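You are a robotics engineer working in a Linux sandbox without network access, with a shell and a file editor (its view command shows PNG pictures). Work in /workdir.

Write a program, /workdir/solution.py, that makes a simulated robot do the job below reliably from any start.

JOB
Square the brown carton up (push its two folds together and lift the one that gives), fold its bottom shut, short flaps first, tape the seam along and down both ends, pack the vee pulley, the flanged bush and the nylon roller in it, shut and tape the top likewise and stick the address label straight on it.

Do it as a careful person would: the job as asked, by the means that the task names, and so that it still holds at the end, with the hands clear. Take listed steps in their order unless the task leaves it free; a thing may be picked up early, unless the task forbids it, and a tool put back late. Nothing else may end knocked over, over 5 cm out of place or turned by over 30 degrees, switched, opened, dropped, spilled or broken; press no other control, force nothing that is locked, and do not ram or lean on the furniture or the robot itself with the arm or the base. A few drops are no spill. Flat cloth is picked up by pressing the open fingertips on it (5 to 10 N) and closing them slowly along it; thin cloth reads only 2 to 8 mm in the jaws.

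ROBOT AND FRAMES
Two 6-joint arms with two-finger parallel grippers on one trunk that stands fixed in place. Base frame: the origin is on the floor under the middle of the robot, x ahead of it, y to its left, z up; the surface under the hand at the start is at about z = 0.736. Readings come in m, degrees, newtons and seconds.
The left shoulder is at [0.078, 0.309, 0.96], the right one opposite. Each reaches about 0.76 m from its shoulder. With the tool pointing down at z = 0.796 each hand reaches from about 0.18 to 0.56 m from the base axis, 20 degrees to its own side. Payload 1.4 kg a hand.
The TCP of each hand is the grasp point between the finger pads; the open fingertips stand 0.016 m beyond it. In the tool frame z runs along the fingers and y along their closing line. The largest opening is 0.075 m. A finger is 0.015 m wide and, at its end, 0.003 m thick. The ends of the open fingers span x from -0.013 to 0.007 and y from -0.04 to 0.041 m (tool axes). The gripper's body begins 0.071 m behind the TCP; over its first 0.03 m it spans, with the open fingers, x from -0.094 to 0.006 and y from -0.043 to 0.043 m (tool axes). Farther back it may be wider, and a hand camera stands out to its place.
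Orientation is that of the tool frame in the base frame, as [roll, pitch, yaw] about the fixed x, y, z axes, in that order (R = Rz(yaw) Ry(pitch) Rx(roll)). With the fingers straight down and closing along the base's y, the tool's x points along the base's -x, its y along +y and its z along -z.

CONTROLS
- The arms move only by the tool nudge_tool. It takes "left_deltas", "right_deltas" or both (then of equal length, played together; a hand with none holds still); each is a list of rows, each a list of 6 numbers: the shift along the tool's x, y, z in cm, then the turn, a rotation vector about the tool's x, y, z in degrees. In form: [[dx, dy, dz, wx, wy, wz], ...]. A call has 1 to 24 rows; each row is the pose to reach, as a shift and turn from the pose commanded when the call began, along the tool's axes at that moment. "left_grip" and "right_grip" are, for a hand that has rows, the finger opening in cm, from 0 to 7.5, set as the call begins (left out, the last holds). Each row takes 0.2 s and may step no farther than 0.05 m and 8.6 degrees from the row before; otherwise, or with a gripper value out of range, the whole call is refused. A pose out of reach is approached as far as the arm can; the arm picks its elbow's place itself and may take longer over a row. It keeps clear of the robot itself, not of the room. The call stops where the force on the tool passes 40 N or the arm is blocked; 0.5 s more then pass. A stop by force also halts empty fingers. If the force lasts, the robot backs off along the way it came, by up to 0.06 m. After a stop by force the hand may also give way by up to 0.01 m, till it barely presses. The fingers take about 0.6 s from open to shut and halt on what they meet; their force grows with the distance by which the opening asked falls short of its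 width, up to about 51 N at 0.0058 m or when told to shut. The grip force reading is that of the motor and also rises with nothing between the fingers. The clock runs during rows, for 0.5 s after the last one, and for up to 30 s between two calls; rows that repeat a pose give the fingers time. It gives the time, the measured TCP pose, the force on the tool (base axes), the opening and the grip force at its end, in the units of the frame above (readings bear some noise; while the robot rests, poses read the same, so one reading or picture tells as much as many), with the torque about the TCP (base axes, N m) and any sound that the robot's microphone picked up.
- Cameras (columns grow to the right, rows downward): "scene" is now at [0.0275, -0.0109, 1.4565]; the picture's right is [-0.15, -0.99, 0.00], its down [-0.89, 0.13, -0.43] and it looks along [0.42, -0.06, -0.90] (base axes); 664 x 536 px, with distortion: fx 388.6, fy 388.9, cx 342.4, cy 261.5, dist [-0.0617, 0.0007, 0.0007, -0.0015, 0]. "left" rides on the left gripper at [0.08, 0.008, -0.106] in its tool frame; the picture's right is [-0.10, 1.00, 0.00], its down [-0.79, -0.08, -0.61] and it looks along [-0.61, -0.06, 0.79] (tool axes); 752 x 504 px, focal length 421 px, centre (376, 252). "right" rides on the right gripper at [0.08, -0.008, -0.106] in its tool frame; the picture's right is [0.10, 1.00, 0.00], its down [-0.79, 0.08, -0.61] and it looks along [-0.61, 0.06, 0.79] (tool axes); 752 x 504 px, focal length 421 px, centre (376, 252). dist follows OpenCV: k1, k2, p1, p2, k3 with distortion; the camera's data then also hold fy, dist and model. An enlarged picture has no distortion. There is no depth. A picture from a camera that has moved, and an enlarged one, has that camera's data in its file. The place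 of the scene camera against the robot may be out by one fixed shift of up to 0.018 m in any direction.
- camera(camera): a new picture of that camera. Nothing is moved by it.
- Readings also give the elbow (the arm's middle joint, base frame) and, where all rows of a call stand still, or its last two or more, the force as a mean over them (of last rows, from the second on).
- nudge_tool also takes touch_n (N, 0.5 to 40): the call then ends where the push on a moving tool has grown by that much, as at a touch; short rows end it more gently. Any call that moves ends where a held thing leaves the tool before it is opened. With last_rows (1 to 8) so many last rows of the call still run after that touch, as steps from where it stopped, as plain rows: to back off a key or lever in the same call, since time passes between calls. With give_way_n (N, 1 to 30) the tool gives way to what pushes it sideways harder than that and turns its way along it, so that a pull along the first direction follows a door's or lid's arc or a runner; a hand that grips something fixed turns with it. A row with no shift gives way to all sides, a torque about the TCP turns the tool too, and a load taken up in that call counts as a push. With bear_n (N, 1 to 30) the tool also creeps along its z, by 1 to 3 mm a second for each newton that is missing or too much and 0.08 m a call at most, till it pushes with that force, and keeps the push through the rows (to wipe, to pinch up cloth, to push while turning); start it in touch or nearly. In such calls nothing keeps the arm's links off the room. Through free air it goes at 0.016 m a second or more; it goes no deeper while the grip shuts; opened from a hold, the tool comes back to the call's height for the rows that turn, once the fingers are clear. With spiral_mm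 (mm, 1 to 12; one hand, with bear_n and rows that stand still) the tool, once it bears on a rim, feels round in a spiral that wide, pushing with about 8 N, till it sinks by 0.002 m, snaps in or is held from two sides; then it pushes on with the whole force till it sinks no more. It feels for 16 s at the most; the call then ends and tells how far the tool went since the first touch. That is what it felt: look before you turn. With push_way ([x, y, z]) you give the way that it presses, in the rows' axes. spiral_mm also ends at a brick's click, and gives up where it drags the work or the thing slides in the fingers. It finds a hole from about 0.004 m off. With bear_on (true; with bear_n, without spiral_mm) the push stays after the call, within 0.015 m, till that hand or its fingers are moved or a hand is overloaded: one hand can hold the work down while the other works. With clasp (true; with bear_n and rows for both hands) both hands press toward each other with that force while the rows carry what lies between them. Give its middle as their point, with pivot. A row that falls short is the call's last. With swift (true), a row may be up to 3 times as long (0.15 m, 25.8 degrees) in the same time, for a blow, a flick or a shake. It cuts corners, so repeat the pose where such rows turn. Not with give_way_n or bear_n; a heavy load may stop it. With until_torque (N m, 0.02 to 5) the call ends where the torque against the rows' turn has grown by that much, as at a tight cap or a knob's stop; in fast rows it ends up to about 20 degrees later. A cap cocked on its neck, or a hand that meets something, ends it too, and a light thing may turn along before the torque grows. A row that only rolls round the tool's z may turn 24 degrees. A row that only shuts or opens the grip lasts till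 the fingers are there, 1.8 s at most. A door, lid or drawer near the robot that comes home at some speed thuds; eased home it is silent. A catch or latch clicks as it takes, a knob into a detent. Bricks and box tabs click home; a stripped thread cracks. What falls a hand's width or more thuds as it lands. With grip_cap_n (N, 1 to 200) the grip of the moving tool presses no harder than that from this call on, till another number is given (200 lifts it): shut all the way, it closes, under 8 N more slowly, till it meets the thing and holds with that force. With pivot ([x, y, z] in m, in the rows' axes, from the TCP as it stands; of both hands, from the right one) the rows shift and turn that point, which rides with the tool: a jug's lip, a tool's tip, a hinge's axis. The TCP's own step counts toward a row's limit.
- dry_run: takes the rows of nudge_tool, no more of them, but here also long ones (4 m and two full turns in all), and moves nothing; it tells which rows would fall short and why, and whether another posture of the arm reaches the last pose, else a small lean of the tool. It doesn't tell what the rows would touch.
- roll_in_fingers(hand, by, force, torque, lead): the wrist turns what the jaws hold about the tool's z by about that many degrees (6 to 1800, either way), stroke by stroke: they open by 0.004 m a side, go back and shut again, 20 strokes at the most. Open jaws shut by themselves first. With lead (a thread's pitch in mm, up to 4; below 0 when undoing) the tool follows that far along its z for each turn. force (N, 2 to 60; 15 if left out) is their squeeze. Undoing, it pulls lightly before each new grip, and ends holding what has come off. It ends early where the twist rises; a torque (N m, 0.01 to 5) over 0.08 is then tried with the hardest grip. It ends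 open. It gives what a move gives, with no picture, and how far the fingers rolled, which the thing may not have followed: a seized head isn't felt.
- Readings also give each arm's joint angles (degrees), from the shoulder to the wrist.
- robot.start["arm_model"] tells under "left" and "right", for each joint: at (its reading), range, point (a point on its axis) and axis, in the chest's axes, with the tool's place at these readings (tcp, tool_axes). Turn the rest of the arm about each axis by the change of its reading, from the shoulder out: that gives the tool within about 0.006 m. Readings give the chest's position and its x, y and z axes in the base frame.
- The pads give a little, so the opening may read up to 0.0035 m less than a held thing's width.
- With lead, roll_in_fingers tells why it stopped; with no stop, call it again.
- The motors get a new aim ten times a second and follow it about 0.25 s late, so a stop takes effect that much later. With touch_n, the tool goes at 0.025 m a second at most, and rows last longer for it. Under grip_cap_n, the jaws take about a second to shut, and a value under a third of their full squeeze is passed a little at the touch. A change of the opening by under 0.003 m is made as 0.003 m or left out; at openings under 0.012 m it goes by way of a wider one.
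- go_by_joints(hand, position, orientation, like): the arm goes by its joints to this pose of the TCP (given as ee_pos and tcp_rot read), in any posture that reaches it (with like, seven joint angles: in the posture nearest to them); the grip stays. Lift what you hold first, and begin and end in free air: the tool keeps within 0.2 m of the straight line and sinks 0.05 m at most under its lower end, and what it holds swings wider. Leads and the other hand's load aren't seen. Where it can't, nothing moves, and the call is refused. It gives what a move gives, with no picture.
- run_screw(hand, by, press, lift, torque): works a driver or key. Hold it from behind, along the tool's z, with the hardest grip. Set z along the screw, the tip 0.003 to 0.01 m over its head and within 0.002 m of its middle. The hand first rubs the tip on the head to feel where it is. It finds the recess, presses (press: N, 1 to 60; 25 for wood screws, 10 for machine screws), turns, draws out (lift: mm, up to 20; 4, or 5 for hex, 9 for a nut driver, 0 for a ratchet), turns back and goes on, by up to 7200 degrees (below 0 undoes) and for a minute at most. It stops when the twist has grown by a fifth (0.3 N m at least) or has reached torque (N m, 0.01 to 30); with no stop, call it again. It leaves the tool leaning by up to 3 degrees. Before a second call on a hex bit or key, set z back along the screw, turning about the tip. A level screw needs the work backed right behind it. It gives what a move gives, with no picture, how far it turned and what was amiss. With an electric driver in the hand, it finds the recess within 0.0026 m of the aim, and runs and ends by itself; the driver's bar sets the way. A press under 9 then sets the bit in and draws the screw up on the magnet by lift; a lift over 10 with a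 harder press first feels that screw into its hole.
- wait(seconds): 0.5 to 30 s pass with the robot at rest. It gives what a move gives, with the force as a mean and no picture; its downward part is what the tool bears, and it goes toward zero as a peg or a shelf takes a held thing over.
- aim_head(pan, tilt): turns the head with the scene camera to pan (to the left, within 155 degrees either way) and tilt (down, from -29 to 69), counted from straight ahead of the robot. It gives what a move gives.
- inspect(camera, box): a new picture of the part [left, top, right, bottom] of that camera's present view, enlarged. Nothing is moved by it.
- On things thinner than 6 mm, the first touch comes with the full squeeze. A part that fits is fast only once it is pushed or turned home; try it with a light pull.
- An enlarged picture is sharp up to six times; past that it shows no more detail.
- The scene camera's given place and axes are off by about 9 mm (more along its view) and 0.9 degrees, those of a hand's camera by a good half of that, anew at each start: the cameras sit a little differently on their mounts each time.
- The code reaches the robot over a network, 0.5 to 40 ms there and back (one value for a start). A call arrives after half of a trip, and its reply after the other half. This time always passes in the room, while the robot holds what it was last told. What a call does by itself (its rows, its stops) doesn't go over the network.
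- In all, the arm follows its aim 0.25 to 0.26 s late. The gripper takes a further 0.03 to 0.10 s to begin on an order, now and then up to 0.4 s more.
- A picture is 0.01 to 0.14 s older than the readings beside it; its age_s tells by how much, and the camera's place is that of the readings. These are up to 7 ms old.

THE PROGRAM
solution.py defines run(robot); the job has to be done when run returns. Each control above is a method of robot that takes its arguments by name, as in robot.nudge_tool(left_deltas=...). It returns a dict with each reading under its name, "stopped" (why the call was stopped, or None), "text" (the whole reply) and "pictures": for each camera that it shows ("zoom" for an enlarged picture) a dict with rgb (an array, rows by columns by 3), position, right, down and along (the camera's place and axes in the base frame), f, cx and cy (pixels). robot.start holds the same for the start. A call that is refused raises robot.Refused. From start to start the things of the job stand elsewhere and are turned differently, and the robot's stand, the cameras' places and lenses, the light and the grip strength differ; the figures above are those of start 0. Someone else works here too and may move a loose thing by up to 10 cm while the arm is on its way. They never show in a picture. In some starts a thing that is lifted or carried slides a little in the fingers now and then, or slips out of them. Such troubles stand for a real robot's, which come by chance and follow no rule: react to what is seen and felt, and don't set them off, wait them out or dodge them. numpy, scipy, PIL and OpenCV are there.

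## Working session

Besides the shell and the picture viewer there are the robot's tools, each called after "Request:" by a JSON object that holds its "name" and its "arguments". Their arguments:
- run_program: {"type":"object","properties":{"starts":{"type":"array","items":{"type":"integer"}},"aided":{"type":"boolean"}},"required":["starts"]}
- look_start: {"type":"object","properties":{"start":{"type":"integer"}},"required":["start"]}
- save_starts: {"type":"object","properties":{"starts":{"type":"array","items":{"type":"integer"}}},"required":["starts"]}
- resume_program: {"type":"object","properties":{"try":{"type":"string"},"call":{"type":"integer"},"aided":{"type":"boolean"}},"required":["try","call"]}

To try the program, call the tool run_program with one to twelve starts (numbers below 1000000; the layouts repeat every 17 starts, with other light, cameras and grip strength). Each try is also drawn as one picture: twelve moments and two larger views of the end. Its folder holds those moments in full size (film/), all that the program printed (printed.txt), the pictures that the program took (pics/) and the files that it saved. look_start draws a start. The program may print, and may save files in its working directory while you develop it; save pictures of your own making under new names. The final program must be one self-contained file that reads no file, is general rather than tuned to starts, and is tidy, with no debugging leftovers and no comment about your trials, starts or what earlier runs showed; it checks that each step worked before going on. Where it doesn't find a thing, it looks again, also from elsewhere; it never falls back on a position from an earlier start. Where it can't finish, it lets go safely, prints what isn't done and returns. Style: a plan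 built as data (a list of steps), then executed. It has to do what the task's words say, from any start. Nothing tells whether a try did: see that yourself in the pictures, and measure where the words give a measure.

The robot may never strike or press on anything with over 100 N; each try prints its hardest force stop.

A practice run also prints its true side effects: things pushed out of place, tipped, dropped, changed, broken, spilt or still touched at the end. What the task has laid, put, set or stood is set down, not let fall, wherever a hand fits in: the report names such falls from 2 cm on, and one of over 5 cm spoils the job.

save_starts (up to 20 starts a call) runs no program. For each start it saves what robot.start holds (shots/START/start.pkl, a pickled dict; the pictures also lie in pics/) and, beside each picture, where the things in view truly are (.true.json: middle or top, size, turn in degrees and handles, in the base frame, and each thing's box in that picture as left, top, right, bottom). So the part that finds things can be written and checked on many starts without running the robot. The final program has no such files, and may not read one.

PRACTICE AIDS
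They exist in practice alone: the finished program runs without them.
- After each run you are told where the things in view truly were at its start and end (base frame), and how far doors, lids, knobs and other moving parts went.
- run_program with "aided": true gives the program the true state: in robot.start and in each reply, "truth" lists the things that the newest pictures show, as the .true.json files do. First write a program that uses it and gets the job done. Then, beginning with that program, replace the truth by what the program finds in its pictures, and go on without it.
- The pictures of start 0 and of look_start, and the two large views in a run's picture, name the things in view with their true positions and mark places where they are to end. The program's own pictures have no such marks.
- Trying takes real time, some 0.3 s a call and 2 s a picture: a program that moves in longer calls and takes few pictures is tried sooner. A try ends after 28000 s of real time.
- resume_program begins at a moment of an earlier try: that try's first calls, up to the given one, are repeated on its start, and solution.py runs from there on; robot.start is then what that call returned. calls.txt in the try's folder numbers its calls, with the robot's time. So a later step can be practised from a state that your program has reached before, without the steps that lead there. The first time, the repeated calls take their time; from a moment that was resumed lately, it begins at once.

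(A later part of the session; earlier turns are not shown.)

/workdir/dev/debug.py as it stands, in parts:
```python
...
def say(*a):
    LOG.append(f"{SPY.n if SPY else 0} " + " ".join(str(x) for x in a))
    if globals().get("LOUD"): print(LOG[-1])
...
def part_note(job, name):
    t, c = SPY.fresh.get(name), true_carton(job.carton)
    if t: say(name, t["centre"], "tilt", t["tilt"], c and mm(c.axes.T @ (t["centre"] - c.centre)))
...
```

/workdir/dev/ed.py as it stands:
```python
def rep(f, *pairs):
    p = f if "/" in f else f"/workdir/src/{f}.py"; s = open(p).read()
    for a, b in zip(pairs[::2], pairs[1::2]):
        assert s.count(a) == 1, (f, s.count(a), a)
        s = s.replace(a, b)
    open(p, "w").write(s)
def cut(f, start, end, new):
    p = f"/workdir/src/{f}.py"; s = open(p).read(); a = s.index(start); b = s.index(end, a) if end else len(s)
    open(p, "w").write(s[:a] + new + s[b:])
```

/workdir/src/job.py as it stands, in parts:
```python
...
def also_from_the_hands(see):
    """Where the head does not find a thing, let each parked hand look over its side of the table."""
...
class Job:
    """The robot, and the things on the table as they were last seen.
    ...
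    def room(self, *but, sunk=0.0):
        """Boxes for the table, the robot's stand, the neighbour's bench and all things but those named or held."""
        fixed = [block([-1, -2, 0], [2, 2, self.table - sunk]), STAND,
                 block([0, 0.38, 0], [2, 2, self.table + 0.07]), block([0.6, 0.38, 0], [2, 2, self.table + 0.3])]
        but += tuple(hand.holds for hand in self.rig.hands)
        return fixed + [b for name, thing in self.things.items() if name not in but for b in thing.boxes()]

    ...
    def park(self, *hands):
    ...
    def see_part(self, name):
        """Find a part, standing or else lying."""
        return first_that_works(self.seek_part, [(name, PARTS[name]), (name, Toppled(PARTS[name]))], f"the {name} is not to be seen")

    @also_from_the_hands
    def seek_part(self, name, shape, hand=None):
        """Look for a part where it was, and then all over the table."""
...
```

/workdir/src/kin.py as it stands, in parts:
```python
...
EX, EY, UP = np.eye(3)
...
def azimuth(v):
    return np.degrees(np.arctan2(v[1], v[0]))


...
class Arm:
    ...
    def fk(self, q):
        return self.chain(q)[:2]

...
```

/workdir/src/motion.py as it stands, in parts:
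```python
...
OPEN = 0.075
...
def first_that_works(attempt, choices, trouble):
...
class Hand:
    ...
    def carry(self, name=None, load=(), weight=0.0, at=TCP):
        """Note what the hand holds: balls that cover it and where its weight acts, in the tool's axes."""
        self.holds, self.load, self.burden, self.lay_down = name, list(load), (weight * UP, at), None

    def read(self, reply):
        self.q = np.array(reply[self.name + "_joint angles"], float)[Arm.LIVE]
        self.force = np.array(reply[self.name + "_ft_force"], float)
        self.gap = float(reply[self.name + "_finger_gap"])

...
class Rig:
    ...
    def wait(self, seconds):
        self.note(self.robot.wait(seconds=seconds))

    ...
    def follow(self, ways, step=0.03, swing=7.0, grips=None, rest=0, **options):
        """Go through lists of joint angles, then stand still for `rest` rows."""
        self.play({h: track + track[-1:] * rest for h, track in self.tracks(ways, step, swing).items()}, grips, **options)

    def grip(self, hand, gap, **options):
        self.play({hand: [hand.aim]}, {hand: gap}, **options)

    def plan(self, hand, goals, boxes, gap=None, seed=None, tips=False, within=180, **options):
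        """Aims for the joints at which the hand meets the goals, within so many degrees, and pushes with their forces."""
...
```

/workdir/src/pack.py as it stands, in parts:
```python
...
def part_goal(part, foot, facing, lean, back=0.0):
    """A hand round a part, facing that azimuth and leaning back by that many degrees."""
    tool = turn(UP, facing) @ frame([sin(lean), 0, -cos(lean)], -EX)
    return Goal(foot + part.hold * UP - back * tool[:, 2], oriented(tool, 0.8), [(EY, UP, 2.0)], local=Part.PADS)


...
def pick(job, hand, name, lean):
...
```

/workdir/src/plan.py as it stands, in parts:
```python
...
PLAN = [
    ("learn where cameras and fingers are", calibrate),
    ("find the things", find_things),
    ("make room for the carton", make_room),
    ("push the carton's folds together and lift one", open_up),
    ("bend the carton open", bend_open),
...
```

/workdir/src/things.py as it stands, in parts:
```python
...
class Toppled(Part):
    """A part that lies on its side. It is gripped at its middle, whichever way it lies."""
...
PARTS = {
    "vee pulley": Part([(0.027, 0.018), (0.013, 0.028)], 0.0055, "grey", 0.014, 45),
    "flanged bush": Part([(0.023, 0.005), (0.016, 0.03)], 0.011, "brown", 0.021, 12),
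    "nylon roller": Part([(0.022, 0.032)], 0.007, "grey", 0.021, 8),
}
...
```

```bash
cd /workdir && python - <<'E'
exec(open('dev/ed.py').read())
rep('job','''        """Find a part, standing or else lying."""
        return first_that_works(self.seek_part, [(name, PARTS[name]), (name, Toppled(PARTS[name]))], f"the {name} is not to be seen")

    @also_from_the_hands
    def seek_part''','''        """Find a part, standing or else on its side."""
        try:
            return also_from_the_hands(Job.seek_part)(self, name, PARTS[name])
        except Failed:
            return self.seek_part(name, Toppled(PARTS[name]))

    def seek_part''')
E
cat > dev/topple.py <<'E'
def topple(job):
    rig, hand = job.rig, job.rig.left
    for name in PARTS:
        part = job.see_part(name)
        if isinstance(part, Toppled): continue
        pick(job, hand, name, -10)
        facing = azimuth(-hand.arm.fk(hand.q)[1][:, 0])
        goals = [part_goal(part, part.foot + h * UP, facing, lean) for h, lean in ((0.1, 20), (0.06, 55), (0.022, 55))]
        try:
            way = rig.plan(hand, goals, job.room(*PARTS, sunk=0.01), margin=0.005)
        except Failed:
            hand.lay_down(); job.park(); continue
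        rig.follow({hand: way}, step=0.015); rig.grip(hand, OPEN); hand.carry(); rig.wait(1); part_note(job, name)
        rig.follow({hand: way[1::-1]}, step=0.015); job.park()
_pack = pack
def pack_after_topple(job, *a):
    if not globals().get("TOPPLED"):
        topple(job); globals()["TOPPLED"] = 1
    _pack(job, *a)
PLAN[15] = (PLAN[15][0], pack_after_topple, *PLAN[15][2:])
E
python dev/build.py 100_43:15 UNTIL=18 +topple
```

```text
resume 100_start43 call 386
```

Request:
{"name": "resume_program", "arguments": {"try": "100_start43", "call": 386, "aided": true}}

```text
start 43: the program ran to its end; ended at 953 s after 115 calls; force stops 0; side effects: none; picture: runs/115_start43/film.png
truly, at the start (base frame, m): brown carton middle [0.456, -0.157, 0.737], turned -87.0 degrees; vee pulley middle [0.459, 0.02, 0.749], turned -88.0 degrees; brown carton inside top [0.414, -0.159, 0.814], turned -87.0 degrees; flanged bush middle [0.425, 0.202, 0.75], turned 24.0 degrees; nylon roller middle [0.511, 0.093, 0.751], turned -66.0 degrees; address label middle [0.669, 0.163, 0.81], turned -121.0 degrees; brown carton left bottom flap middle [0.372, -0.131, 0.744], turned to 0.0 degrees (shut 90.0, open 0.0); brown carton front bottom flap middle [0.37, -0.162, 0.737], turned to 0.0 degrees (shut 90.0, open 0.0); brown carton left wall middle [0.454, -0.127, 0.744], turned to 2.0 degrees (shut 90.0, open 0.0); brown carton back bottom flap middle [0.378, -0.311, 0.746], turned to 0.0 degrees (shut 90.0, open 0.0); brown carton back wall middle [0.465, -0.306, 0.746], turned to 178.0 degrees (shut 90.0, open 0.0); brown carton left top flap middle [0.536, -0.122, 0.744], turned to 0.0 degrees (shut 90.0, open 0.0); brown carton front top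 flap middle [0.542, -0.152, 0.737], turned to 0.0 degrees (shut 90.0, open 0.0); label feeder middle [0.697, 0.146, 0.773], turned -121.0 degrees; brown carton back top flap middle [0.551, -0.301, 0.746], turned to 0.0 degrees (shut 90.0, open 0.0); top nut middle [0.504, 0.527, 0.742], turned 89.0 degrees
truly, at the end (base frame, m): brown carton middle [0.433, -0.098, 0.785], turned 143.0 degrees; vee pulley middle [0.53, -0.079, 0.757], turned -88.0 degrees; brown carton inside top [0.479, -0.037, 0.743], turned 143.0 degrees; flanged bush middle [0.477, -0.043, 0.754], turned -32.0 degrees; nylon roller middle [0.44, -0.014, 0.759], turned -173.0 degrees; address label middle [0.669, 0.163, 0.81], turned -121.0 degrees; red tape gun middle [0.493, -0.463, 0.764], turned 52.0 degrees; die spring middle [0.608, 0.485, 0.76], turned -91.0 degrees; brown carton right top flap middle [0.364, 0.048, 0.848], turned to -60.3 degrees (shut 90.0, open 0.0)
truly, parts that move: brown carton left bottom flap turns from 90 (shut) to 0 (open) degrees: 0 at the start, -4.2 to 158.9 on the way, 90 at the end; brown carton front bottom flap turns from 90 (shut) to 0 (open) degrees: 0 at the start, -0.3 to 90.5 on the way, 90.3 at the end; brown carton left wall turns from 90 (shut) to 0 (open) degrees: 2 at the start, 2 to 135 on the way, 87.5 at the end; brown carton back bottom flap turns from 90 (shut) to 0 (open) degrees: 0 at the start, -18.7 to 90.4 on the way, 90.3 at the end; brown carton back wall turns from 90 (shut) to 0 (open) degrees: 178 at the start, 45 to 178 on the way, 92.5 at the end; brown carton left top flap turns from 90 (shut) to 0 (open) degrees: 0 at the start, -0.8 to 0 on the way, -0.3 at the end; brown carton front top flap turns from 90 (shut)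 to 0 (open) degrees: 0 at the start, -0.5 to 4.9 on the way, 1.1 at the end; brown carton back top flap turns from 90 (shut) to 0 (open) degrees: 0 at the start, 0 to 3.4 on the way, 0.1 at the end
```

```bash
cd /workdir && cat runs/115_start43/say.txt | head -80; cat dev/topple.py
```

```text
386 == 15 pack the vee pulley t=776
388 see vee pulley a=0.99 s=0.70 [0.4   0.3   0.738] 0 err [-8  1] -0.0
391 see vee pulley a=0.98 s=0.66 [0.396 0.301 0.738] 0 err [-12   2] -0.0
394 gap 0.0529
398 vee pulley [0.428, 0.299, 0.749] tilt 0 [-242  236  -37]
403 see flanged bush a=0.70 s=0.00 [0.417 0.204 0.738] 0 err [-8  2] -0.0
406 see flanged bush a=0.74 s=0.00 [0.41  0.206 0.738] 0 err [-15   4] -0.0
409 gap 0.0314
413 flanged bush [0.445, 0.185, 0.75] tilt 0 [-159  156  -35]
418 see nylon roller a=0.98 s=0.43 [0.498 0.299 0.738] 0 err [-9  0] 0.0
421 see nylon roller a=0.97 s=0.78 [0.498 0.301 0.738] 0 err [-9  2] 0.0
424 gap 0.0428
428 nylon roller [0.472, 0.297, 0.76] tilt 151 [-206  262  -26]
433 see carton a=0.98 s=0.98 [ 0.47  -0.035  0.788] az=-36 nz=0 th=90 [  0   0   0 -61] err [-8  1  2] 1.7 th -2 fl [-1  0  0  0]
435 see vee pulley a=0.91 s=0.62 [0.418 0.299 0.738] 0 err [-9  0] -0.0
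438 see vee pulley a=0.87 s=0.60 [0.416 0.3   0.738] 0 err [-11   1] -0.0
441 gap 0.0529
445 vee pulley [0.428, 0.299, 0.749] tilt 0 [-242  236  -37]
446 vee pulley [0.428, 0.299, 0.749] tilt 0 [-242  236  -37]
451 see carton a=0.98 s=0.98 [ 0.469 -0.035  0.788] az=-36 nz=0 th=90 [  0   0   0 -61] err [-8  1  3] 1.6 th -2 fl [-1  0  0  0]
453 see vee pulley a=0.84 s=0.74 [ 0.522 -0.078  0.745] 0 err [  94 -377] -0.0
453 == 16 pack the flanged bush t=884
455 see carton a=0.98 s=0.98 [ 0.469 -0.035  0.788] az=-36 nz=0 th=90 [  0   0   0 -61] err [-8  1  3] 1.6 th -2 fl [-1  0  0  0]
457 see flanged bush a=0.78 s=-0.00 [0.437 0.184 0.738] 0 err [-8 -1] 0.0
461 see flanged bush a=0.85 s=0.00 [0.434 0.186 0.738] 0 err [-11   1] 0.0
464 gap 0.0314
468 flanged bush [0.445, 0.185, 0.75] tilt 0 [-159  156  -35]
469 flanged bush [0.445, 0.185, 0.75] tilt 0 [-159  156  -35]
474 see carton a=0.99 s=0.98 [ 0.469 -0.035  0.788] az=-36 nz=0 th=90 [  0   0   0 -61] err [-8  1  3] 1.3 th -2 fl [-1  0  0  0]
476 see flanged bush a=0.84 s=0.26 [ 0.468 -0.042  0.745] 0 err [  23 -227] 0.0
476 == 17 pack the nylon roller t=917
478 see carton a=0.99 s=0.98 [ 0.469 -0.035  0.788] az=-36 nz=0 th=90 [  0   0   0 -61] err [-8  1  3] 1.7 th -2 fl [-1  0  0  0]
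480 see nylon roller a=0.98 s=0.47 [0.457 0.298 0.738] 0 err [-15   0] 0.0
484 see nylon roller a=0.94 s=0.67 [0.455 0.3   0.738] 0 err [-17   2] 0.0
487 gap 0.0428
491 nylon roller [0.44, -0.014, 0.759] tilt 180 [-42  -6 -26]
492 nylon roller [0.44, -0.014, 0.759] tilt 180 [-42  -6 -26]
497 see carton a=0.99 s=0.98 [ 0.469 -0.035  0.788] az=-36 nz=0 th=90 [  0   0   0 -61] err [-8  0  3] 1.5 th -2 fl [-1  0  0  0]
499 see nylon roller a=0.99 s=0.68 [ 0.432 -0.012  0.745] 0 err [-8  2] -0.0
499 == 18 fold the top's short flaps t=950
def topple(job):
    rig, hand = job.rig, job.rig.left
    for name in PARTS:
        part = job.see_part(name)
        if isinstance(part, Toppled): continue
        pick(job, hand, name, -10)
        facing = azimuth(-hand.arm.fk(hand.q)[1][:, 0])
        goals = [part_goal(part, part.foot + h * UP, facing, lean) for h, lean in ((0.1, 20), (0.06, 55), (0.022, 55))]
        try:
            way = rig.plan(hand, goals, job.room(*PARTS, sunk=0.01), margin=0.005)
        except Failed:
            hand.lay_down(); job.park(); continue
        rig.follow({hand: way}, step=0.015); rig.grip(hand, OPEN); hand.carry(); rig.wait(1); part_note(job, name)
        rig.follow({hand: way[1::-1]}, step=0.015); job.park()
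_pack = pack
def pack_after_topple(job, *a):
    if not globals().get("TOPPLED"):
        topple(job); globals()["TOPPLED"] = 1
    _pack(job, *a)
PLAN[15] = (PLAN[15][0], pack_after_topple, *PLAN[15][2:])
```

```bash
cd /workdir && cat src/pack.py
```

```text
# ---------------------------------------------------------------- the parts


def part_goal(part, foot, facing, lean, back=0.0):
    """A hand round a part, facing that azimuth and leaning back by that many degrees."""
    tool = turn(UP, facing) @ frame([sin(lean), 0, -cos(lean)], -EX)
    return Goal(foot + part.hold * UP - back * tool[:, 2], oriented(tool, 0.8), [(EY, UP, 2.0)], local=Part.PADS)


def way_down(job, hand, name, foot, lean):
    """A way for the open hand down onto a part that stands there. The fingers, as they shut, keep well clear of the label."""
    def facing(aside):
        stages, slack = ((min(lean, 25), 0.09), (lean, 0.045), (lean, 0)), [25, 6, 6]
        goals = [part_goal(job.things[name], foot, azimuth(foot - hand.arm.point[0]) + aside, *stage) for stage in stages]
        bare = job.room(*job.things, sunk=0.02) + [job.things["label"].sheet()]
        job.rig.plan(hand, goals, bare, gap=job.things[name].width, within=slack, margin=0.015)
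        return job.rig.plan(hand, goals, job.room(name, sunk=0.006), gap=OPEN, tips=True, within=slack, margin=0.006)

    return first_that_works(facing, [(aside,) for aside in sorted(range(-140, 141, 20), key=abs)], f"the {name} is out of reach")


def ease_down(rig, hand, way):
    rig.follow({hand: way[:-1]}, step=0.015)
    rig.follow({hand: way[-1:]}, step=0.007)


def pick(job, hand, name, lean):
    rig, part = job.rig, job.things[name]
    way = way_down(job, hand, name, part.foot, lean)
    job.approach({hand: way}, OPEN)
    off = job.spot_part(name, part, part.foot, 0.03, hand).foot - part.foot
    if np.linalg.norm(off) > 0.015:
        raise Failed(f"the {name} has been moved")
    way = [hand.arm.beside(q, off / 2) for q in way]
    ease_down(rig, hand, way)
    if hand.place(Part.PADS)[2] > part.foot[2] + part.hold + 0.009:
        raise Failed(f"a finger has met something on the way down to the {name}")
    rig.grip(hand, 0, grip_cap_n=40)
    say("gap", hand.gap)  #D
    if abs(hand.gap - part.width) > part.SLACK:
        raise Failed(f"the fingers missed the {name}")
    hand.carry(name, [(*Part.PADS, part.radius)])
    hand.lay_down = lambda: put(job, hand, way)
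    rig.follow({hand: way[1::-1]}, step=0.02)


def put(job, hand, way):
    """Lower the part along the way, let it go and come back."""
    rig = job.rig
    job.approach({hand: way})
    if hand.gap < 0.01:
        raise Failed(f"the {hand.holds} has slipped out")
    ease_down(rig, hand, way[1:])
    part_note(job, hand.holds)  #D
    rig.grip(hand, min(OPEN, hand.gap + 0.014))
    part_note(job, hand.holds)  #D
    hand.carry()
    rig.follow({hand: way[-2::-1]}, step=0.02)


def elbow_room(job, points):
    """How far points on the table lie outside the room that the work on the carton takes."""
    goal = job.upright
    room = [ball(goal.centre - 0.12 * UP, 0.23), ball(goal.centre - 0.12 * UP - 0.17 * goal.u, 0.14)]
    if job.carton.skew < 20:
        room += [box(c.centre, c.axes, [0.18, 0, 0.123], 0.06) for c in (dragged(job.carton, job.flat, share) for share in (0, 0.5, 1))]
    return Obstacles(room).gaps(points).min(axis=-1)


def free_spots(job, name):
    """Spots on the table where a part is out of the way and within the left hand's reach, the best first."""
    spots = Chart(job.table, 0.02, (0.6, 0.24), (0.3, 0)).points.reshape(-1, 3)
    others = Obstacles([b for key, thing in job.things.items() if key not in (name, "carton") for b in thing.boxes()])
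    reach = np.linalg.norm((spots - job.rig.left.arm.point[0])[:, :2], axis=1)
    inset = np.array([job.inset(spot) for spot in spots])
    clear = [others.gaps(spots + height * UP).min(axis=1) - 0.06 for height in (0.015, Label.HEIGHT)]
    merit = np.min([elbow_room(job, spots), *clear, 3 * (inset - 0.04), 0.5 - reach, reach - 0.25 - 0.12 * sin(PARTS[name].lean)], axis=0)
    return spots[np.argsort(-np.minimum(merit, 0.005) + 0.02 * inset)[:30]]


def put_aside(job, name):
    """Move a part to a free spot from which it is easily taken again or, if the hand reaches none, a little way into the open."""
    def at_spot(hand, lean, spot):
        way = way_down(job, hand, name, spot, lean)
        way_down(job, job.rig.left, name, spot, PARTS[name].lean)
        return hand, lean, spot, way

    def by_hand(hand, lean, spots):
        way_down(job, hand, name, job.things[name].foot, lean)
        return first_that_works(at_spot, [(hand, lean, spot) for spot in spots], "no free spot")

    nearby = job.things[name].foot + 0.05 * RING[::3]
    nearby = nearby[Obstacles(job.room(name, sunk=1)).gaps(nearby).min(axis=1) > 0.04]
    choices = [(hand, lean, spots) for spots in (free_spots(job, name), nearby) for hand in job.rig.hands for lean in (30, 45, 10, -32)]
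    hand, lean, spot, way = first_that_works(by_hand, choices, f"the {name} is out of reach")
    say("aside", name, hand.name, lean, spot)  #D
    pick(job, hand, name, lean)
    put(job, hand, way)
    job.things[name] = job.things[name].placed(spot)
    job.park()
    job.see_part(name)


def make_room(job):
    """Move the parts out of the carton's way, the nearest first."""
    for name in sorted(PARTS, key=lambda name: np.linalg.norm(job.things[name].foot - job.rig.left.arm.point[0])):
        job.see_part(name)
        for _ in range(2):
            if elbow_room(job, job.things[name].foot) < -0.01:
                put_aside(job, name)


def packed(job, name):
    """Look for a part, and tell whether it is in the carton. One that was let go in there and shows nowhere else lies in it."""
    def inside(part):
        along, across, _ = (part.foot - job.carton.centre) @ job.carton.axes
        return abs(along) < Carton.LONG / 2 and abs(across) < Carton.SHORT / 2

    try:
        job.see_part(name)
    except Failed:
        if not inside(job.things[name]):
            raise
    return inside(job.things[name])


def pack(job, name, along):
    """Stand a part on the carton's floor, so far along the seam from the middle."""
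    hand, carton = job.rig.left, carton_ready(job)
    if not packed(job, name):
        try:
            way_down(job, hand, name, job.things[name].foot, PARTS[name].lean)
        except Failed:
            put_aside(job, name)
        part = job.things[name]
        pick(job, hand, name, part.lean)
        floor = carton.centre - (Carton.TALL / 2 - 0.005) * UP
        stages = [(along - 0.025, 0.2), (along - 0.02, 0.14), (along - 0.008, 0.08), (along, 0.04), (along, 0)]
        goals = [part_goal(part, floor + at * carton.u + height * UP, azimuth(carton.u), part.lean) for at, height in stages]
        put(job, hand, job.rig.plan(hand, goals, job.room("carton", sunk=0.02), gap=part.width))
        job.things[name] = part.placed(floor + along * carton.u)
        job.park()
        job.see_carton()
        if not packed(job, name):
            raise Failed(f"the {name} is not in the carton")
    del job.things[name]
```

```bash
cd /workdir && grep -n "class Part" -A95 src/things.py
```

```text
130:class Part(Thing):
131-    """One of the things to pack: a stack of (radius, top), the radius of its bore and its colour.
132-
133-    It is gripped `hold` above its foot by a hand that leans back by `lean`, as its place in the carton asks.
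134-    """
135-
136-    PADS, SLACK = np.array([-0.003, 0, 0.006]), 0.005
137-
138-    def __init__(self, stack, bore, colour, hold, lean):
139-        super().__init__(np.zeros(3))
140-        self.stack, self.colour, self.hold, self.lean = stack, colour, hold, lean
141-        self.radius, self.height = stack[0][0], stack[-1][1]
142-        body = next((radius, top) for radius, top in stack if top > hold)
143-        self.width, self.circles = 2 * body[0], [body, (bore, self.height)]
144-
145-    def hulls(self):
146-        return [self.at(drum(0, radius, top)) for radius, top in self.stack]
147-
148-    def boxes(self):
149-        return [box(self.at(self.height / 2 * UP), self.axes, [0.3 * self.radius, 0.3 * self.radius, 0], 0.7 * self.radius)]
150-
151-    def spotted(self, view, colours, near, reach):
152-        """The likeliest place of the part within reach of a point that is level with its foot, and how likely it is, up to 1."""
153-        chart = Chart(near[2], 0.001, *(near[:2, None] + [reach + 0.03, -reach - 0.03]))
154-        circles = [roundness(view.sample(chart.points + top * UP, colours.light), radius / chart.step) for radius, top in self.circles]
155-        coloured = blur(view.sample(chart.points + self.height * UP, getattr(colours, self.colour).astype(np.float32)), 10)
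156-        _, score, _, at = cv2.minMaxLoc((np.mean(circles, axis=0) + np.min(circles, axis=0)) / 2 * np.minimum(3 * coloured, 1))
157-        return self.placed(chart.point(at)), score
158-
159-
160-class Toppled(Part):
161-    """A part that lies on its side. It is gripped at its middle, whichever way it lies."""
162-
163-    SLACK = 0.02
164-
165-    def __init__(self, part):
166-        super().__init__([(part.radius, 2 * part.radius)], 0, part.colour, part.radius, part.lean)
167-        self.width = 0.037
168-
169-    def spotted(self, view, colours, near, reach):
170-        """The patch of the part's colour and size that has the most wood round it, other than a part that stands."""
171-        chart = Chart(near[2], 0.001, *(near[:2, None] + [reach + 0.06, -reach - 0.06]))
172-        masks = getattr(colours, self.colour) & (colours.light > -0.9), (np.abs(colours.warmth) < 0.12) & (colours.light > -0.9)
173-        coloured, wood = (view.sample(chart.points + self.hold * UP, mask.astype(np.uint8)) for mask in masks)
174-        found = [(self.placed(near), 0)]
175-        for middle, _, length, width in map(oblong, chart.patches(grown(grown(solid(coloured), -6), 6))):
176-            if 0.025 < width and length < 0.09 and np.abs(middle - near).max() < reach:
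177-                if max(part.spotted(view, colours, middle, 0.02)[1] for part in PARTS.values()) < 0.5:
178-                    ring = np.abs(np.linalg.norm(chart.points - middle, axis=2) - length / 2 - 0.015) < 0.005
179-                    found.append((self.placed(middle), wood[ring].mean() ** 2))
180-        return max(found, key=lambda guess: guess[1])
181-
182-
183-PARTS = {
184-    "vee pulley": Part([(0.027, 0.018), (0.013, 0.028)], 0.0055, "grey", 0.014, 45),
185-    "flanged bush": Part([(0.023, 0.005), (0.016, 0.03)], 0.011, "brown", 0.021, 12),
186-    "nylon roller": Part([(0.022, 0.032)], 0.007, "grey", 0.021, 8),
187-}
188-
189-
190-class Gun(Thing):
191-    """The tape gun as it lies on its side; x runs to its nose."""
192-
193-    GRIP = np.array([-0.05, -0.018, 0.023])
194-    ROLL = np.array([0.033, 0.010, 0.029])
195-    ROLLER = np.array([0.141, -0.050, 0.029])
196-    MASS = np.array([0.021, -0.005, 0.027])
197-    WEIGHT, ROLLER_RADIUS, HANDLE = 4.3, 0.012, 0.022
198-    BALLS = [(point, 0.032) for point in ROLL + 0.026 * RING[::4]] + [((x, -0.018, 0.029), 0.019) for x in (-0.08, -0.11, -0.14)]
199-    BALLS += [(ROLLER, 0.03), ((ROLL + 2 * ROLLER) / 3, 0.03)]
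200-
201-    def hulls(self):
202-        """Its red parts: the handle and the face of the hub."""
203-        handle = corners([-0.091, -0.018, 0.029], np.eye(3), [0.062, self.HANDLE / 2, 0.016])
204-        return [self.at(handle), self.at(self.ROLL + 0.024 * UP + 0.0375 * RING)]
205-
206-    def boxes(self):
207-        return [ball(self.at(point), radius) for point, radius in self.BALLS]
```

```bash
cd /workdir && cat src/job.py
```

```text
# ---------------------------------------------------------------- what the robot knows

LOOKOUTS = {"left": [(0.36, 0.08), (0.54, 0.08), (0.44, -0.12)], "right": [(0.36, -0.52), (0.5, -0.52), (0.44, -0.2)]}


def also_from_the_hands(see):
    """Where the head does not find a thing, let each parked hand look over its side of the table."""
    def look(job, *args, **options):
        def from_above(hand, spot):
            point = np.array([*spot, job.table])
            job.show(hand, point, 0.45 * UP - 0.14 * heading(azimuth(point - hand.arm.point[0])), over=18)
            try:
                return see(job, *args, hand=hand, **options)
            finally:
                job.park(hand)

        try:
            if globals().get("BLIND") and all(map(job.parked, job.rig.hands)): raise Failed("blind")  #D
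            return see(job, *args, **options)
        except Failed as trouble:
            return first_that_works(from_above, [(h, spot) for h in job.rig.hands if job.parked(h) for spot in LOOKOUTS[h.name]], trouble)

    return look


class Job:
    """The robot, and the things on the table as they were last seen.

    `flat` and `upright` are the carton as it is to lie for squaring and to stand for all that follows.
    """

    PARKED = {"left": np.array([-25.0, -10, 100, 60, 90, 0]), "right": np.array([-50.0, -10, 100, 60, 90, 0])}

    def __init__(self, robot):
        self.robot, self.rig = robot, Rig(robot)
        self.eyes = Eyes(self.rig)
        self.table, self.edge, self.drawings, self.things = 0.74, None, [], {}
        self.flat = self.upright = self.gun_home = None
        self.retrying = False

    @property
    def carton(self):
        return self.things["carton"]

    @carton.setter
    def carton(self, carton):
        self.things["carton"] = carton

    def room(self, *but, sunk=0.0):
        """Boxes for the table, the robot's stand, the neighbour's bench and all things but those named or held."""
        fixed = [block([-1, -2, 0], [2, 2, self.table - sunk]), STAND,
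                 block([0, 0.38, 0], [2, 2, self.table + 0.07]), block([0.6, 0.38, 0], [2, 2, self.table + 0.3])]
        but += tuple(hand.holds for hand in self.rig.hands)
        return fixed + [b for name, thing in self.things.items() if name not in but for b in thing.boxes()]

    def inset(self, point):
        """How far a point lies inside the table's edge."""
        return cv2.pointPolygonTest(self.edge, (float(point[0]), float(point[1])), True)

    def parked(self, hand):
        return np.abs(hand.q - self.PARKED[hand.name]).max() < 5

    def park(self, *hands):
        away = {hand: self.PARKED[hand.name] for hand in hands or self.rig.hands if not self.parked(hand)}
        if away:
            self.rig.travel(away, self.room())
            self.rig.wait(0.5)
        for hand in away:
            if not hand.holds and hand.lags((0.01, 4)):
                self.rig.settle(hand)

    def approach(self, ways, gap=None):
        """Bring the hands through free air to where their ways begin."""
        self.rig.travel({hand: way[0] for hand, way in ways.items()}, self.room(), None if gap is None else dict.fromkeys(ways, gap))

    def show(self, hand, point, offset, over=0):
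        """Bring a hand's camera to about that offset from a point, which is to lie so many degrees over the picture's middle."""
        place, axes = self.eyes.mounts[hand]
        goal = Goal(point + offset, [(axes @ [0, -sin(over), cos(over)], -unit(offset), 1.0)], local=place)
        self.approach({hand: self.rig.plan(hand, [goal], self.room(), margin=0.03)})

    def back_off(self):
        """Ease off, let go of whatever is not being carried, put down what is, and clear the table."""
        rig = self.rig
        free = [hand for hand in rig.hands if not hand.holds or hand.gap < 0.01]
        for hand in free:
            hand.carry()
        low = [hand for hand in rig.hands if hand.place()[2] < self.table + 0.27]
        if low:
            rig.follow({hand: rig.shifted(hand, 0 * UP) for hand in low}, step=0.015)
            rig.play({hand: [hand.aim] for hand in low}, {hand: min(OPEN, hand.gap + 0.02) for hand in free})
            out = {hand: -0.05 * hand.arm.fk(hand.q)[1][:, 2] * (hand in free) for hand in low}
            rig.follow({hand: rig.shifted(hand, out[hand] + 0.01 * UP, out[hand] + 0.08 * UP) for hand in low}, step=0.015)
        self.park(*free)
        for hand in rig.hands:
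            if hand.holds:
                hand.lay_down()
        self.park()
        for hand in rig.hands:
            rig.settle(hand)

    def let_go(self, hands, gap=OPEN, rise=0.06):
        self.rig.play({hand: [hand.aim] for hand in hands}, dict.fromkeys(hands, gap))
        self.rig.follow({hand: self.rig.shifted(hand, 0.02 * UP, rise * UP) for hand in hands}, step=0.02)

    def accept(self, name, fit, thing, least=0.6):
        """Take a thing's new place if the picture bears it out."""
        agreement, shown = fit.agreement(thing)
        fit_note(self, name, fit, thing, agreement, shown)  #D
        if agreement < least or shown < 0.25:
            raise Failed(f"the {name} is not to be seen")
        self.things[name] = thing
        return thing

    @also_from_the_hands
    def see_carton(self, *guesses, skew=True, flaps=(), judge=None, hand=None):
        """Find the carton, with its skew and the angles of its bent long flaps and of those named.

        Between several guesses the outline decides, or else the judge. A flap that leans outward is taken to go on doing so.
        """
        guesses = guesses or [self.carton]
        flaps = list(flaps) + [side for side in (FRONT, BACK) if 0 != guesses[0].flaps[side] < 70]
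        view, colours, arms = self.eyes.sight(guesses[0].centre, 0.62, hand)

        def evidence(cast):
            looks = Colours(view.rgb, self.eyes.wood[hand], cast)
            drawn = grown(view.outline(self.drawings), 5) & looks.brown
            return Fit(view, solid(looks.brown) & ~drawn, (looks.wood | ~arms & (looks.warmth < 0.06)) & ~drawn & (looks.light > -0.8))

        def near(guess):
            def changed(x):
                moved = guess.moved(x[:3]).but(skew=max(Carton.FLAT, guess.skew + x[3]))
                return moved.folded(dict(zip(flaps, guess.flaps[flaps] + x[4:]))).resting(self.table)
            return fit.best(changed, [0.015, 0.015, 5, 8 * (skew and guess.flaps[::2].max() < 90)] + [10] * len(flaps))

        def around(guess):
            found, shifts = near(guess), np.linspace(-0.1, 0.1, 7)
            if fit.agreement(found)[0] > 0.88:
                return found
            strewn = [guess.moved([x, y, yaw]) for x in shifts for y in shifts for yaw in range(-30, 31, 15)]
            return max([found, *map(near, sorted(strewn, key=fit.score)[-3:])], key=fit.score)

        fit, *others = map(evidence, (0.02, 0, 0.04, 0.06))
        best = max(map(around, guesses), key=(lambda carton: judge(carton, view, colours)) if judge else fit.score)
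        fit = max(fit, *others, key=lambda other: np.dot(other.agreement(best), [1, 0.2]))
        found = self.accept("carton", fit, around(best), 0.6 if judge else 0.7)
        self.carton = found.folded({side: min(found.flaps[side], -4) for side in flaps if guesses[0].flaps[side] < 0})
        return self.carton

    @also_from_the_hands
    def see_gun(self, hand=None):
        """Find the gun by its red hub and handle."""
        middle = self.things["gun"].foot if "gun" in self.things else None
        view, colours, arms = self.eyes.sight(middle, 0.55, hand)
        chart = Chart(self.table + 0.045, 0.002, y=(0.25, -0.85))
        reds = [oblong(rim) for rim in chart.patches(grown(view.sample(chart.points, colours.red.astype(np.uint8)), 1))[:2]]
        if len(reds) < 2:
            raise Failed("the gun is not to be seen")
        hub, handle = (red[0] for red in sorted(reds, key=lambda red: red[2] / (red[3] + 1e-6)))
        axes = turn(UP, azimuth(hub - handle) - 12.5)
        guess = Gun((hub - axes @ Gun.ROLL) * [1, 1, 0] + self.table * UP, axes)
        fit = Fit(view, colours.red, colours.wood | ~arms)
        return self.accept("gun", fit, fit.best(guess.moved, [0.008, 0.008, 4]))

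    @also_from_the_hands
    def see_label(self, hand=None):
        """Find the label as a white sheet with the dark feeder round its far end."""
        middle = self.things["label"].at(Label.HEIGHT * UP) if "label" in self.things else None
        view, colours, arms = self.eyes.sight(middle, 0.35, hand)
        shown = ~arms & ~grown(view.outline(self.things["leaflet"].hulls()), 6)
        chart = Chart(self.table + Label.HEIGHT, 0.004, (0.8, 0.3), (0.3, -0.7))
        white, dark = (view.sample(chart.points, (mask & shown).astype(np.float32)) for mask in (colours.white, colours.light < -0.4))
        middle = chart.point(cv2.minMaxLoc(blur(white, 5) * blur(dark, 11))[3]) - Label.HEIGHT * UP
        fit = Fit(view, solid(colours.white & shown), shown)
        found = [fit.best(Label(middle, turn(UP, yaw)).moved, [0.01, 0.01, 10]) for yaw in (-40, 0, 40)]
        return self.accept("label", fit, max(found, key=fit.score), 0.7)

    def see_part(self, name):
        """Find a part, standing or else on its side."""
        try:
            return also_from_the_hands(Job.seek_part)(self, name, PARTS[name])
        except Failed:
            return self.seek_part(name, Toppled(PARTS[name]))

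    def seek_part(self, name, shape, hand=None):
        """Look for a part where it was, and then all over the table."""
        known = [(self.things[name].foot, 0.14)] if name in self.things else []
        areas = known + [(np.array([0.47, y, self.table]), 0.28) for y in (0.05, -0.45)]
        return first_that_works(self.spot_part, [(name, shape, *area, hand) for area in areas], f"the {name} is not to be seen")

    def spot_part(self, name, shape, near, reach, hand):
        view, colours, _ = self.eyes.sight(near, 2.3 * reach, hand)
        part, score = shape.spotted(view, colours, near, reach)
        rival = max(other.spotted(view, colours, part.foot, 0.01)[1] for other in PARTS.values() if other is not PARTS[name])
        fit_note(self, name, None, part, score, rival)  #D
        if score < max(rival - 0.1, 0.4 if reach < 0.05 else 0.5):
            raise Failed(f"the {name} is not where it was")
        self.things[name] = part
        return part
```

```bash
cd /workdir && cat src/plan.py; cat > dev/topple.py <<'EOF'
def topple(job):
    rig, hand = job.rig, job.rig.left
    for name in ["nylon roller", "flanged bush"]:
        part = job.see_part(name)
        if isinstance(part, Toppled): continue
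        pick(job, hand, name, -32)
        facing = azimuth(-hand.arm.fk(hand.q)[1][:, 0])
        low = part.radius - part.hold + 0.002
        goals = [part_goal(part, part.foot + h * UP, facing, lean) for h, lean in ((0.1, 20), (0.06, 53), (low + 0.008, 53))]
        try:
            way = rig.plan(hand, goals, job.room(*PARTS, sunk=0.02), margin=0.002)
        except Failed as e:
            say("no plan", e)
            hand.lay_down(); job.park(); continue
        rig.follow({hand: way}, step=0.015); rig.grip(hand, OPEN); hand.carry(); rig.wait(1); part_note(job, name)
        rig.follow({hand: way[1::-1]}, step=0.015); job.park()
_pack = pack
def pack_after_topple(job, *a):
    if not globals().get("TOPPLED"):
        globals()["TOPPLED"] = 1; topple(job)
    _pack(job, *a)
PLAN[15] = (PLAN[15][0], pack_after_topple, *PLAN[15][2:])
EOF
python dev/build.py 100_43:15 UNTIL=18 +topple
```

```text
# ---------------------------------------------------------------- the plan

ATTEMPTS = 8
PLAN = [
    ("learn where cameras and fingers are", calibrate),
    ("find the things", find_things),
    ("make room for the carton", make_room),
    ("push the carton's folds together and lift one", open_up),
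    ("bend the carton open", bend_open),
    ("stand it bottom up", stand_up),
    ("set it square", set_square),
    ("lay the tape gun ready", ready_gun),
    ("fold the bottom's short flaps", fold_shorts),
    ("fold the bottom's first long flap", crease_long, FRONT),
    ("fold the bottom's second long flap", crease_long, BACK),
    ("tape the bottom", tape_seam),
    ("tip the carton on its end", tip_over, 0),
    ("tip it on its bottom", tip_over, -1),
    ("open the top wide", spread_flap),
    ("pack the vee pulley", pack, "vee pulley", 0.068),
    ("pack the flanged bush", pack, "flanged bush", 0.008),
    ("pack the nylon roller", pack, "nylon roller", -0.044),
    ("fold the top's short flaps", fold_shorts),
    ("fold the top's first long flap", crease_long, FRONT),
    ("fold the top's second long flap", crease_long, BACK),
    ("tape the top", tape_seam),
    ("put the tape gun back", return_gun),
    ("stick the label on", stick_label),
    ("make sure that the label is straight", check_label),
]


def attempt(job, action, *details):
    """Do something; gives what went wrong, if anything did."""
    try:
        action(job, *details)
    except (Failed, job.robot.Refused) as trouble:  #D
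    except Exception as trouble:  #F
        fail_note(job, trouble)  #D
        return trouble
    return None


def run(robot):
    robot, job, first = begin(robot)  #D
    job = Job(robot)  #F
    for index, (what, *step) in enumerate(PLAN):
        if index < first: continue  #D
        if step_note(job, index, what): return  #D
        for count in range(ATTEMPTS):
            job.retrying = count > 0
            trouble = attempt(job, *step)
            if trouble is None:
                break
            print(f"Attempt {count + 1} to {what} did not work: {trouble}.")
            if attempt(job, Job.back_off):
                attempt(job, Job.back_off)
        else:
            print(f"Could not {what}: {trouble}.")  #D
            print(f"Could not {what}: {trouble}. Also not done: {', '.join(later[0] for later in PLAN[index + 1:]) or 'nothing'}.")  #F
            return
    step_note(job, len(PLAN), "end")  #D
    print("The carton is packed, taped and labelled.")
resume 100_start43 call 386
```

Request:
{"name": "resume_program", "arguments": {"try": "100_start43", "call": 386, "aided": true}}

```text
start 43: the program ran to its end; ended at 1013 s after 196 calls; force stops 0; side effects: none; picture: runs/116_start43/film.png
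truly, at the start (base frame, m): brown carton middle [0.456, -0.157, 0.737], turned -87.0 degrees; vee pulley middle [0.459, 0.02, 0.749], turned -88.0 degrees; brown carton inside top [0.414, -0.159, 0.814], turned -87.0 degrees; flanged bush middle [0.425, 0.202, 0.75], turned 24.0 degrees; nylon roller middle [0.511, 0.093, 0.751], turned -66.0 degrees; address label middle [0.669, 0.163, 0.81], turned -121.0 degrees; brown carton left bottom flap middle [0.372, -0.131, 0.744], turned to 0.0 degrees (shut 90.0, open 0.0); brown carton front bottom flap middle [0.37, -0.162, 0.737], turned to 0.0 degrees (shut 90.0, open 0.0); brown carton left wall middle [0.454, -0.127, 0.744], turned to 2.0 degrees (shut 90.0, open 0.0); brown carton back bottom flap middle [0.378, -0.311, 0.746], turned to 0.0 degrees (shut 90.0, open 0.0); brown carton back wall middle [0.465, -0.306, 0.746], turned to 178.0 degrees (shut 90.0, open 0.0); brown carton left top flap middle [0.536, -0.122, 0.744], turned to 0.0 degrees (shut 90.0, open 0.0); brown carton front top flap middle [0.542, -0.152, 0.737], turned to 0.0 degrees (shut 90.0, open 0.0); label feeder middle [0.697, 0.146, 0.773], turned -121.0 degrees; brown carton back top flap middle [0.551, -0.301, 0.746], turned to 0.0 degrees (shut 90.0, open 0.0); top nut middle [0.504, 0.527, 0.742], turned 89.0 degrees
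truly, at the end (base frame, m): brown carton middle [0.432, -0.098, 0.785], turned 143.0 degrees; vee pulley middle [0.531, -0.077, 0.757], turned -89.0 degrees; brown carton inside top [0.479, -0.037, 0.743], turned 143.0 degrees; flanged bush middle [0.428, 0.193, 0.755], turned -80.0 degrees; nylon roller middle [0.504, 0.315, 0.757], turned 11.0 degrees; address label middle [0.669, 0.163, 0.81], turned -121.0 degrees; red tape gun middle [0.493, -0.463, 0.764], turned 52.0 degrees; brown carton right top flap middle [0.364, 0.048, 0.848], turned to -60.3 degrees (shut 90.0, open 0.0)
truly, parts that move: brown carton left bottom flap turns from 90 (shut) to 0 (open) degrees: 0 at the start, 0 to 93.1 on the way, 90 at the end; brown carton front bottom flap turns from 90 (shut) to 0 (open) degrees: 0 at the start, 0 to 90.3 on the way, 90.3 at the end; brown carton left wall turns from 90 (shut) to 0 (open) degrees: 2 at the start, 2 to 87.5 on the way, 87.5 at the end; brown carton back bottom flap turns from 90 (shut) to 0 (open) degrees: 0 at the start, 0 to 90.3 on the way, 90.3 at the end; brown carton back wall turns from 90 (shut) to 0 (open) degrees: 178 at the start, 92.5 to 178 on the way, 92.5 at the end; brown carton left top flap turns from 90 (shut) to 0 (open) degrees: 0 at the start, -0.3 to 0 on the way, -0.3 at the end; brown carton front top flap turns from 90 (shut) to 0 (open) degrees: 0 at the start, 0 to 1.1 on the way, 1.1 at the end; brown carton back top flap turns from 90 (shut) to 0 (open) degrees: 0 at the start, 0 to 0.1 on the way, 0.1 at the end
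Attempt 1 to pack the flanged bush did not work: the flanged bush has been moved.
Attempt 2 to pack the flanged bush did not work: the flanged bush has been moved.
Attempt 3 to pack the flanged bush did not work: the flanged bush has been moved.
Attempt 4 to pack the flanged bush did not work: the fingers missed the flanged bush.
Attempt 5 to pack the flanged bush did not work: the flanged bush has been moved.
Attempt 6 to pack the flanged bush did not work: the flanged bush has been moved.
Attempt 7 to pack the flanged bush did not work: the flanged bush has been moved.
Attempt 8 to pack the flanged bush did not work: the flanged bush has been moved.
Could not pack the flanged bush: the flanged bush has been moved.
```

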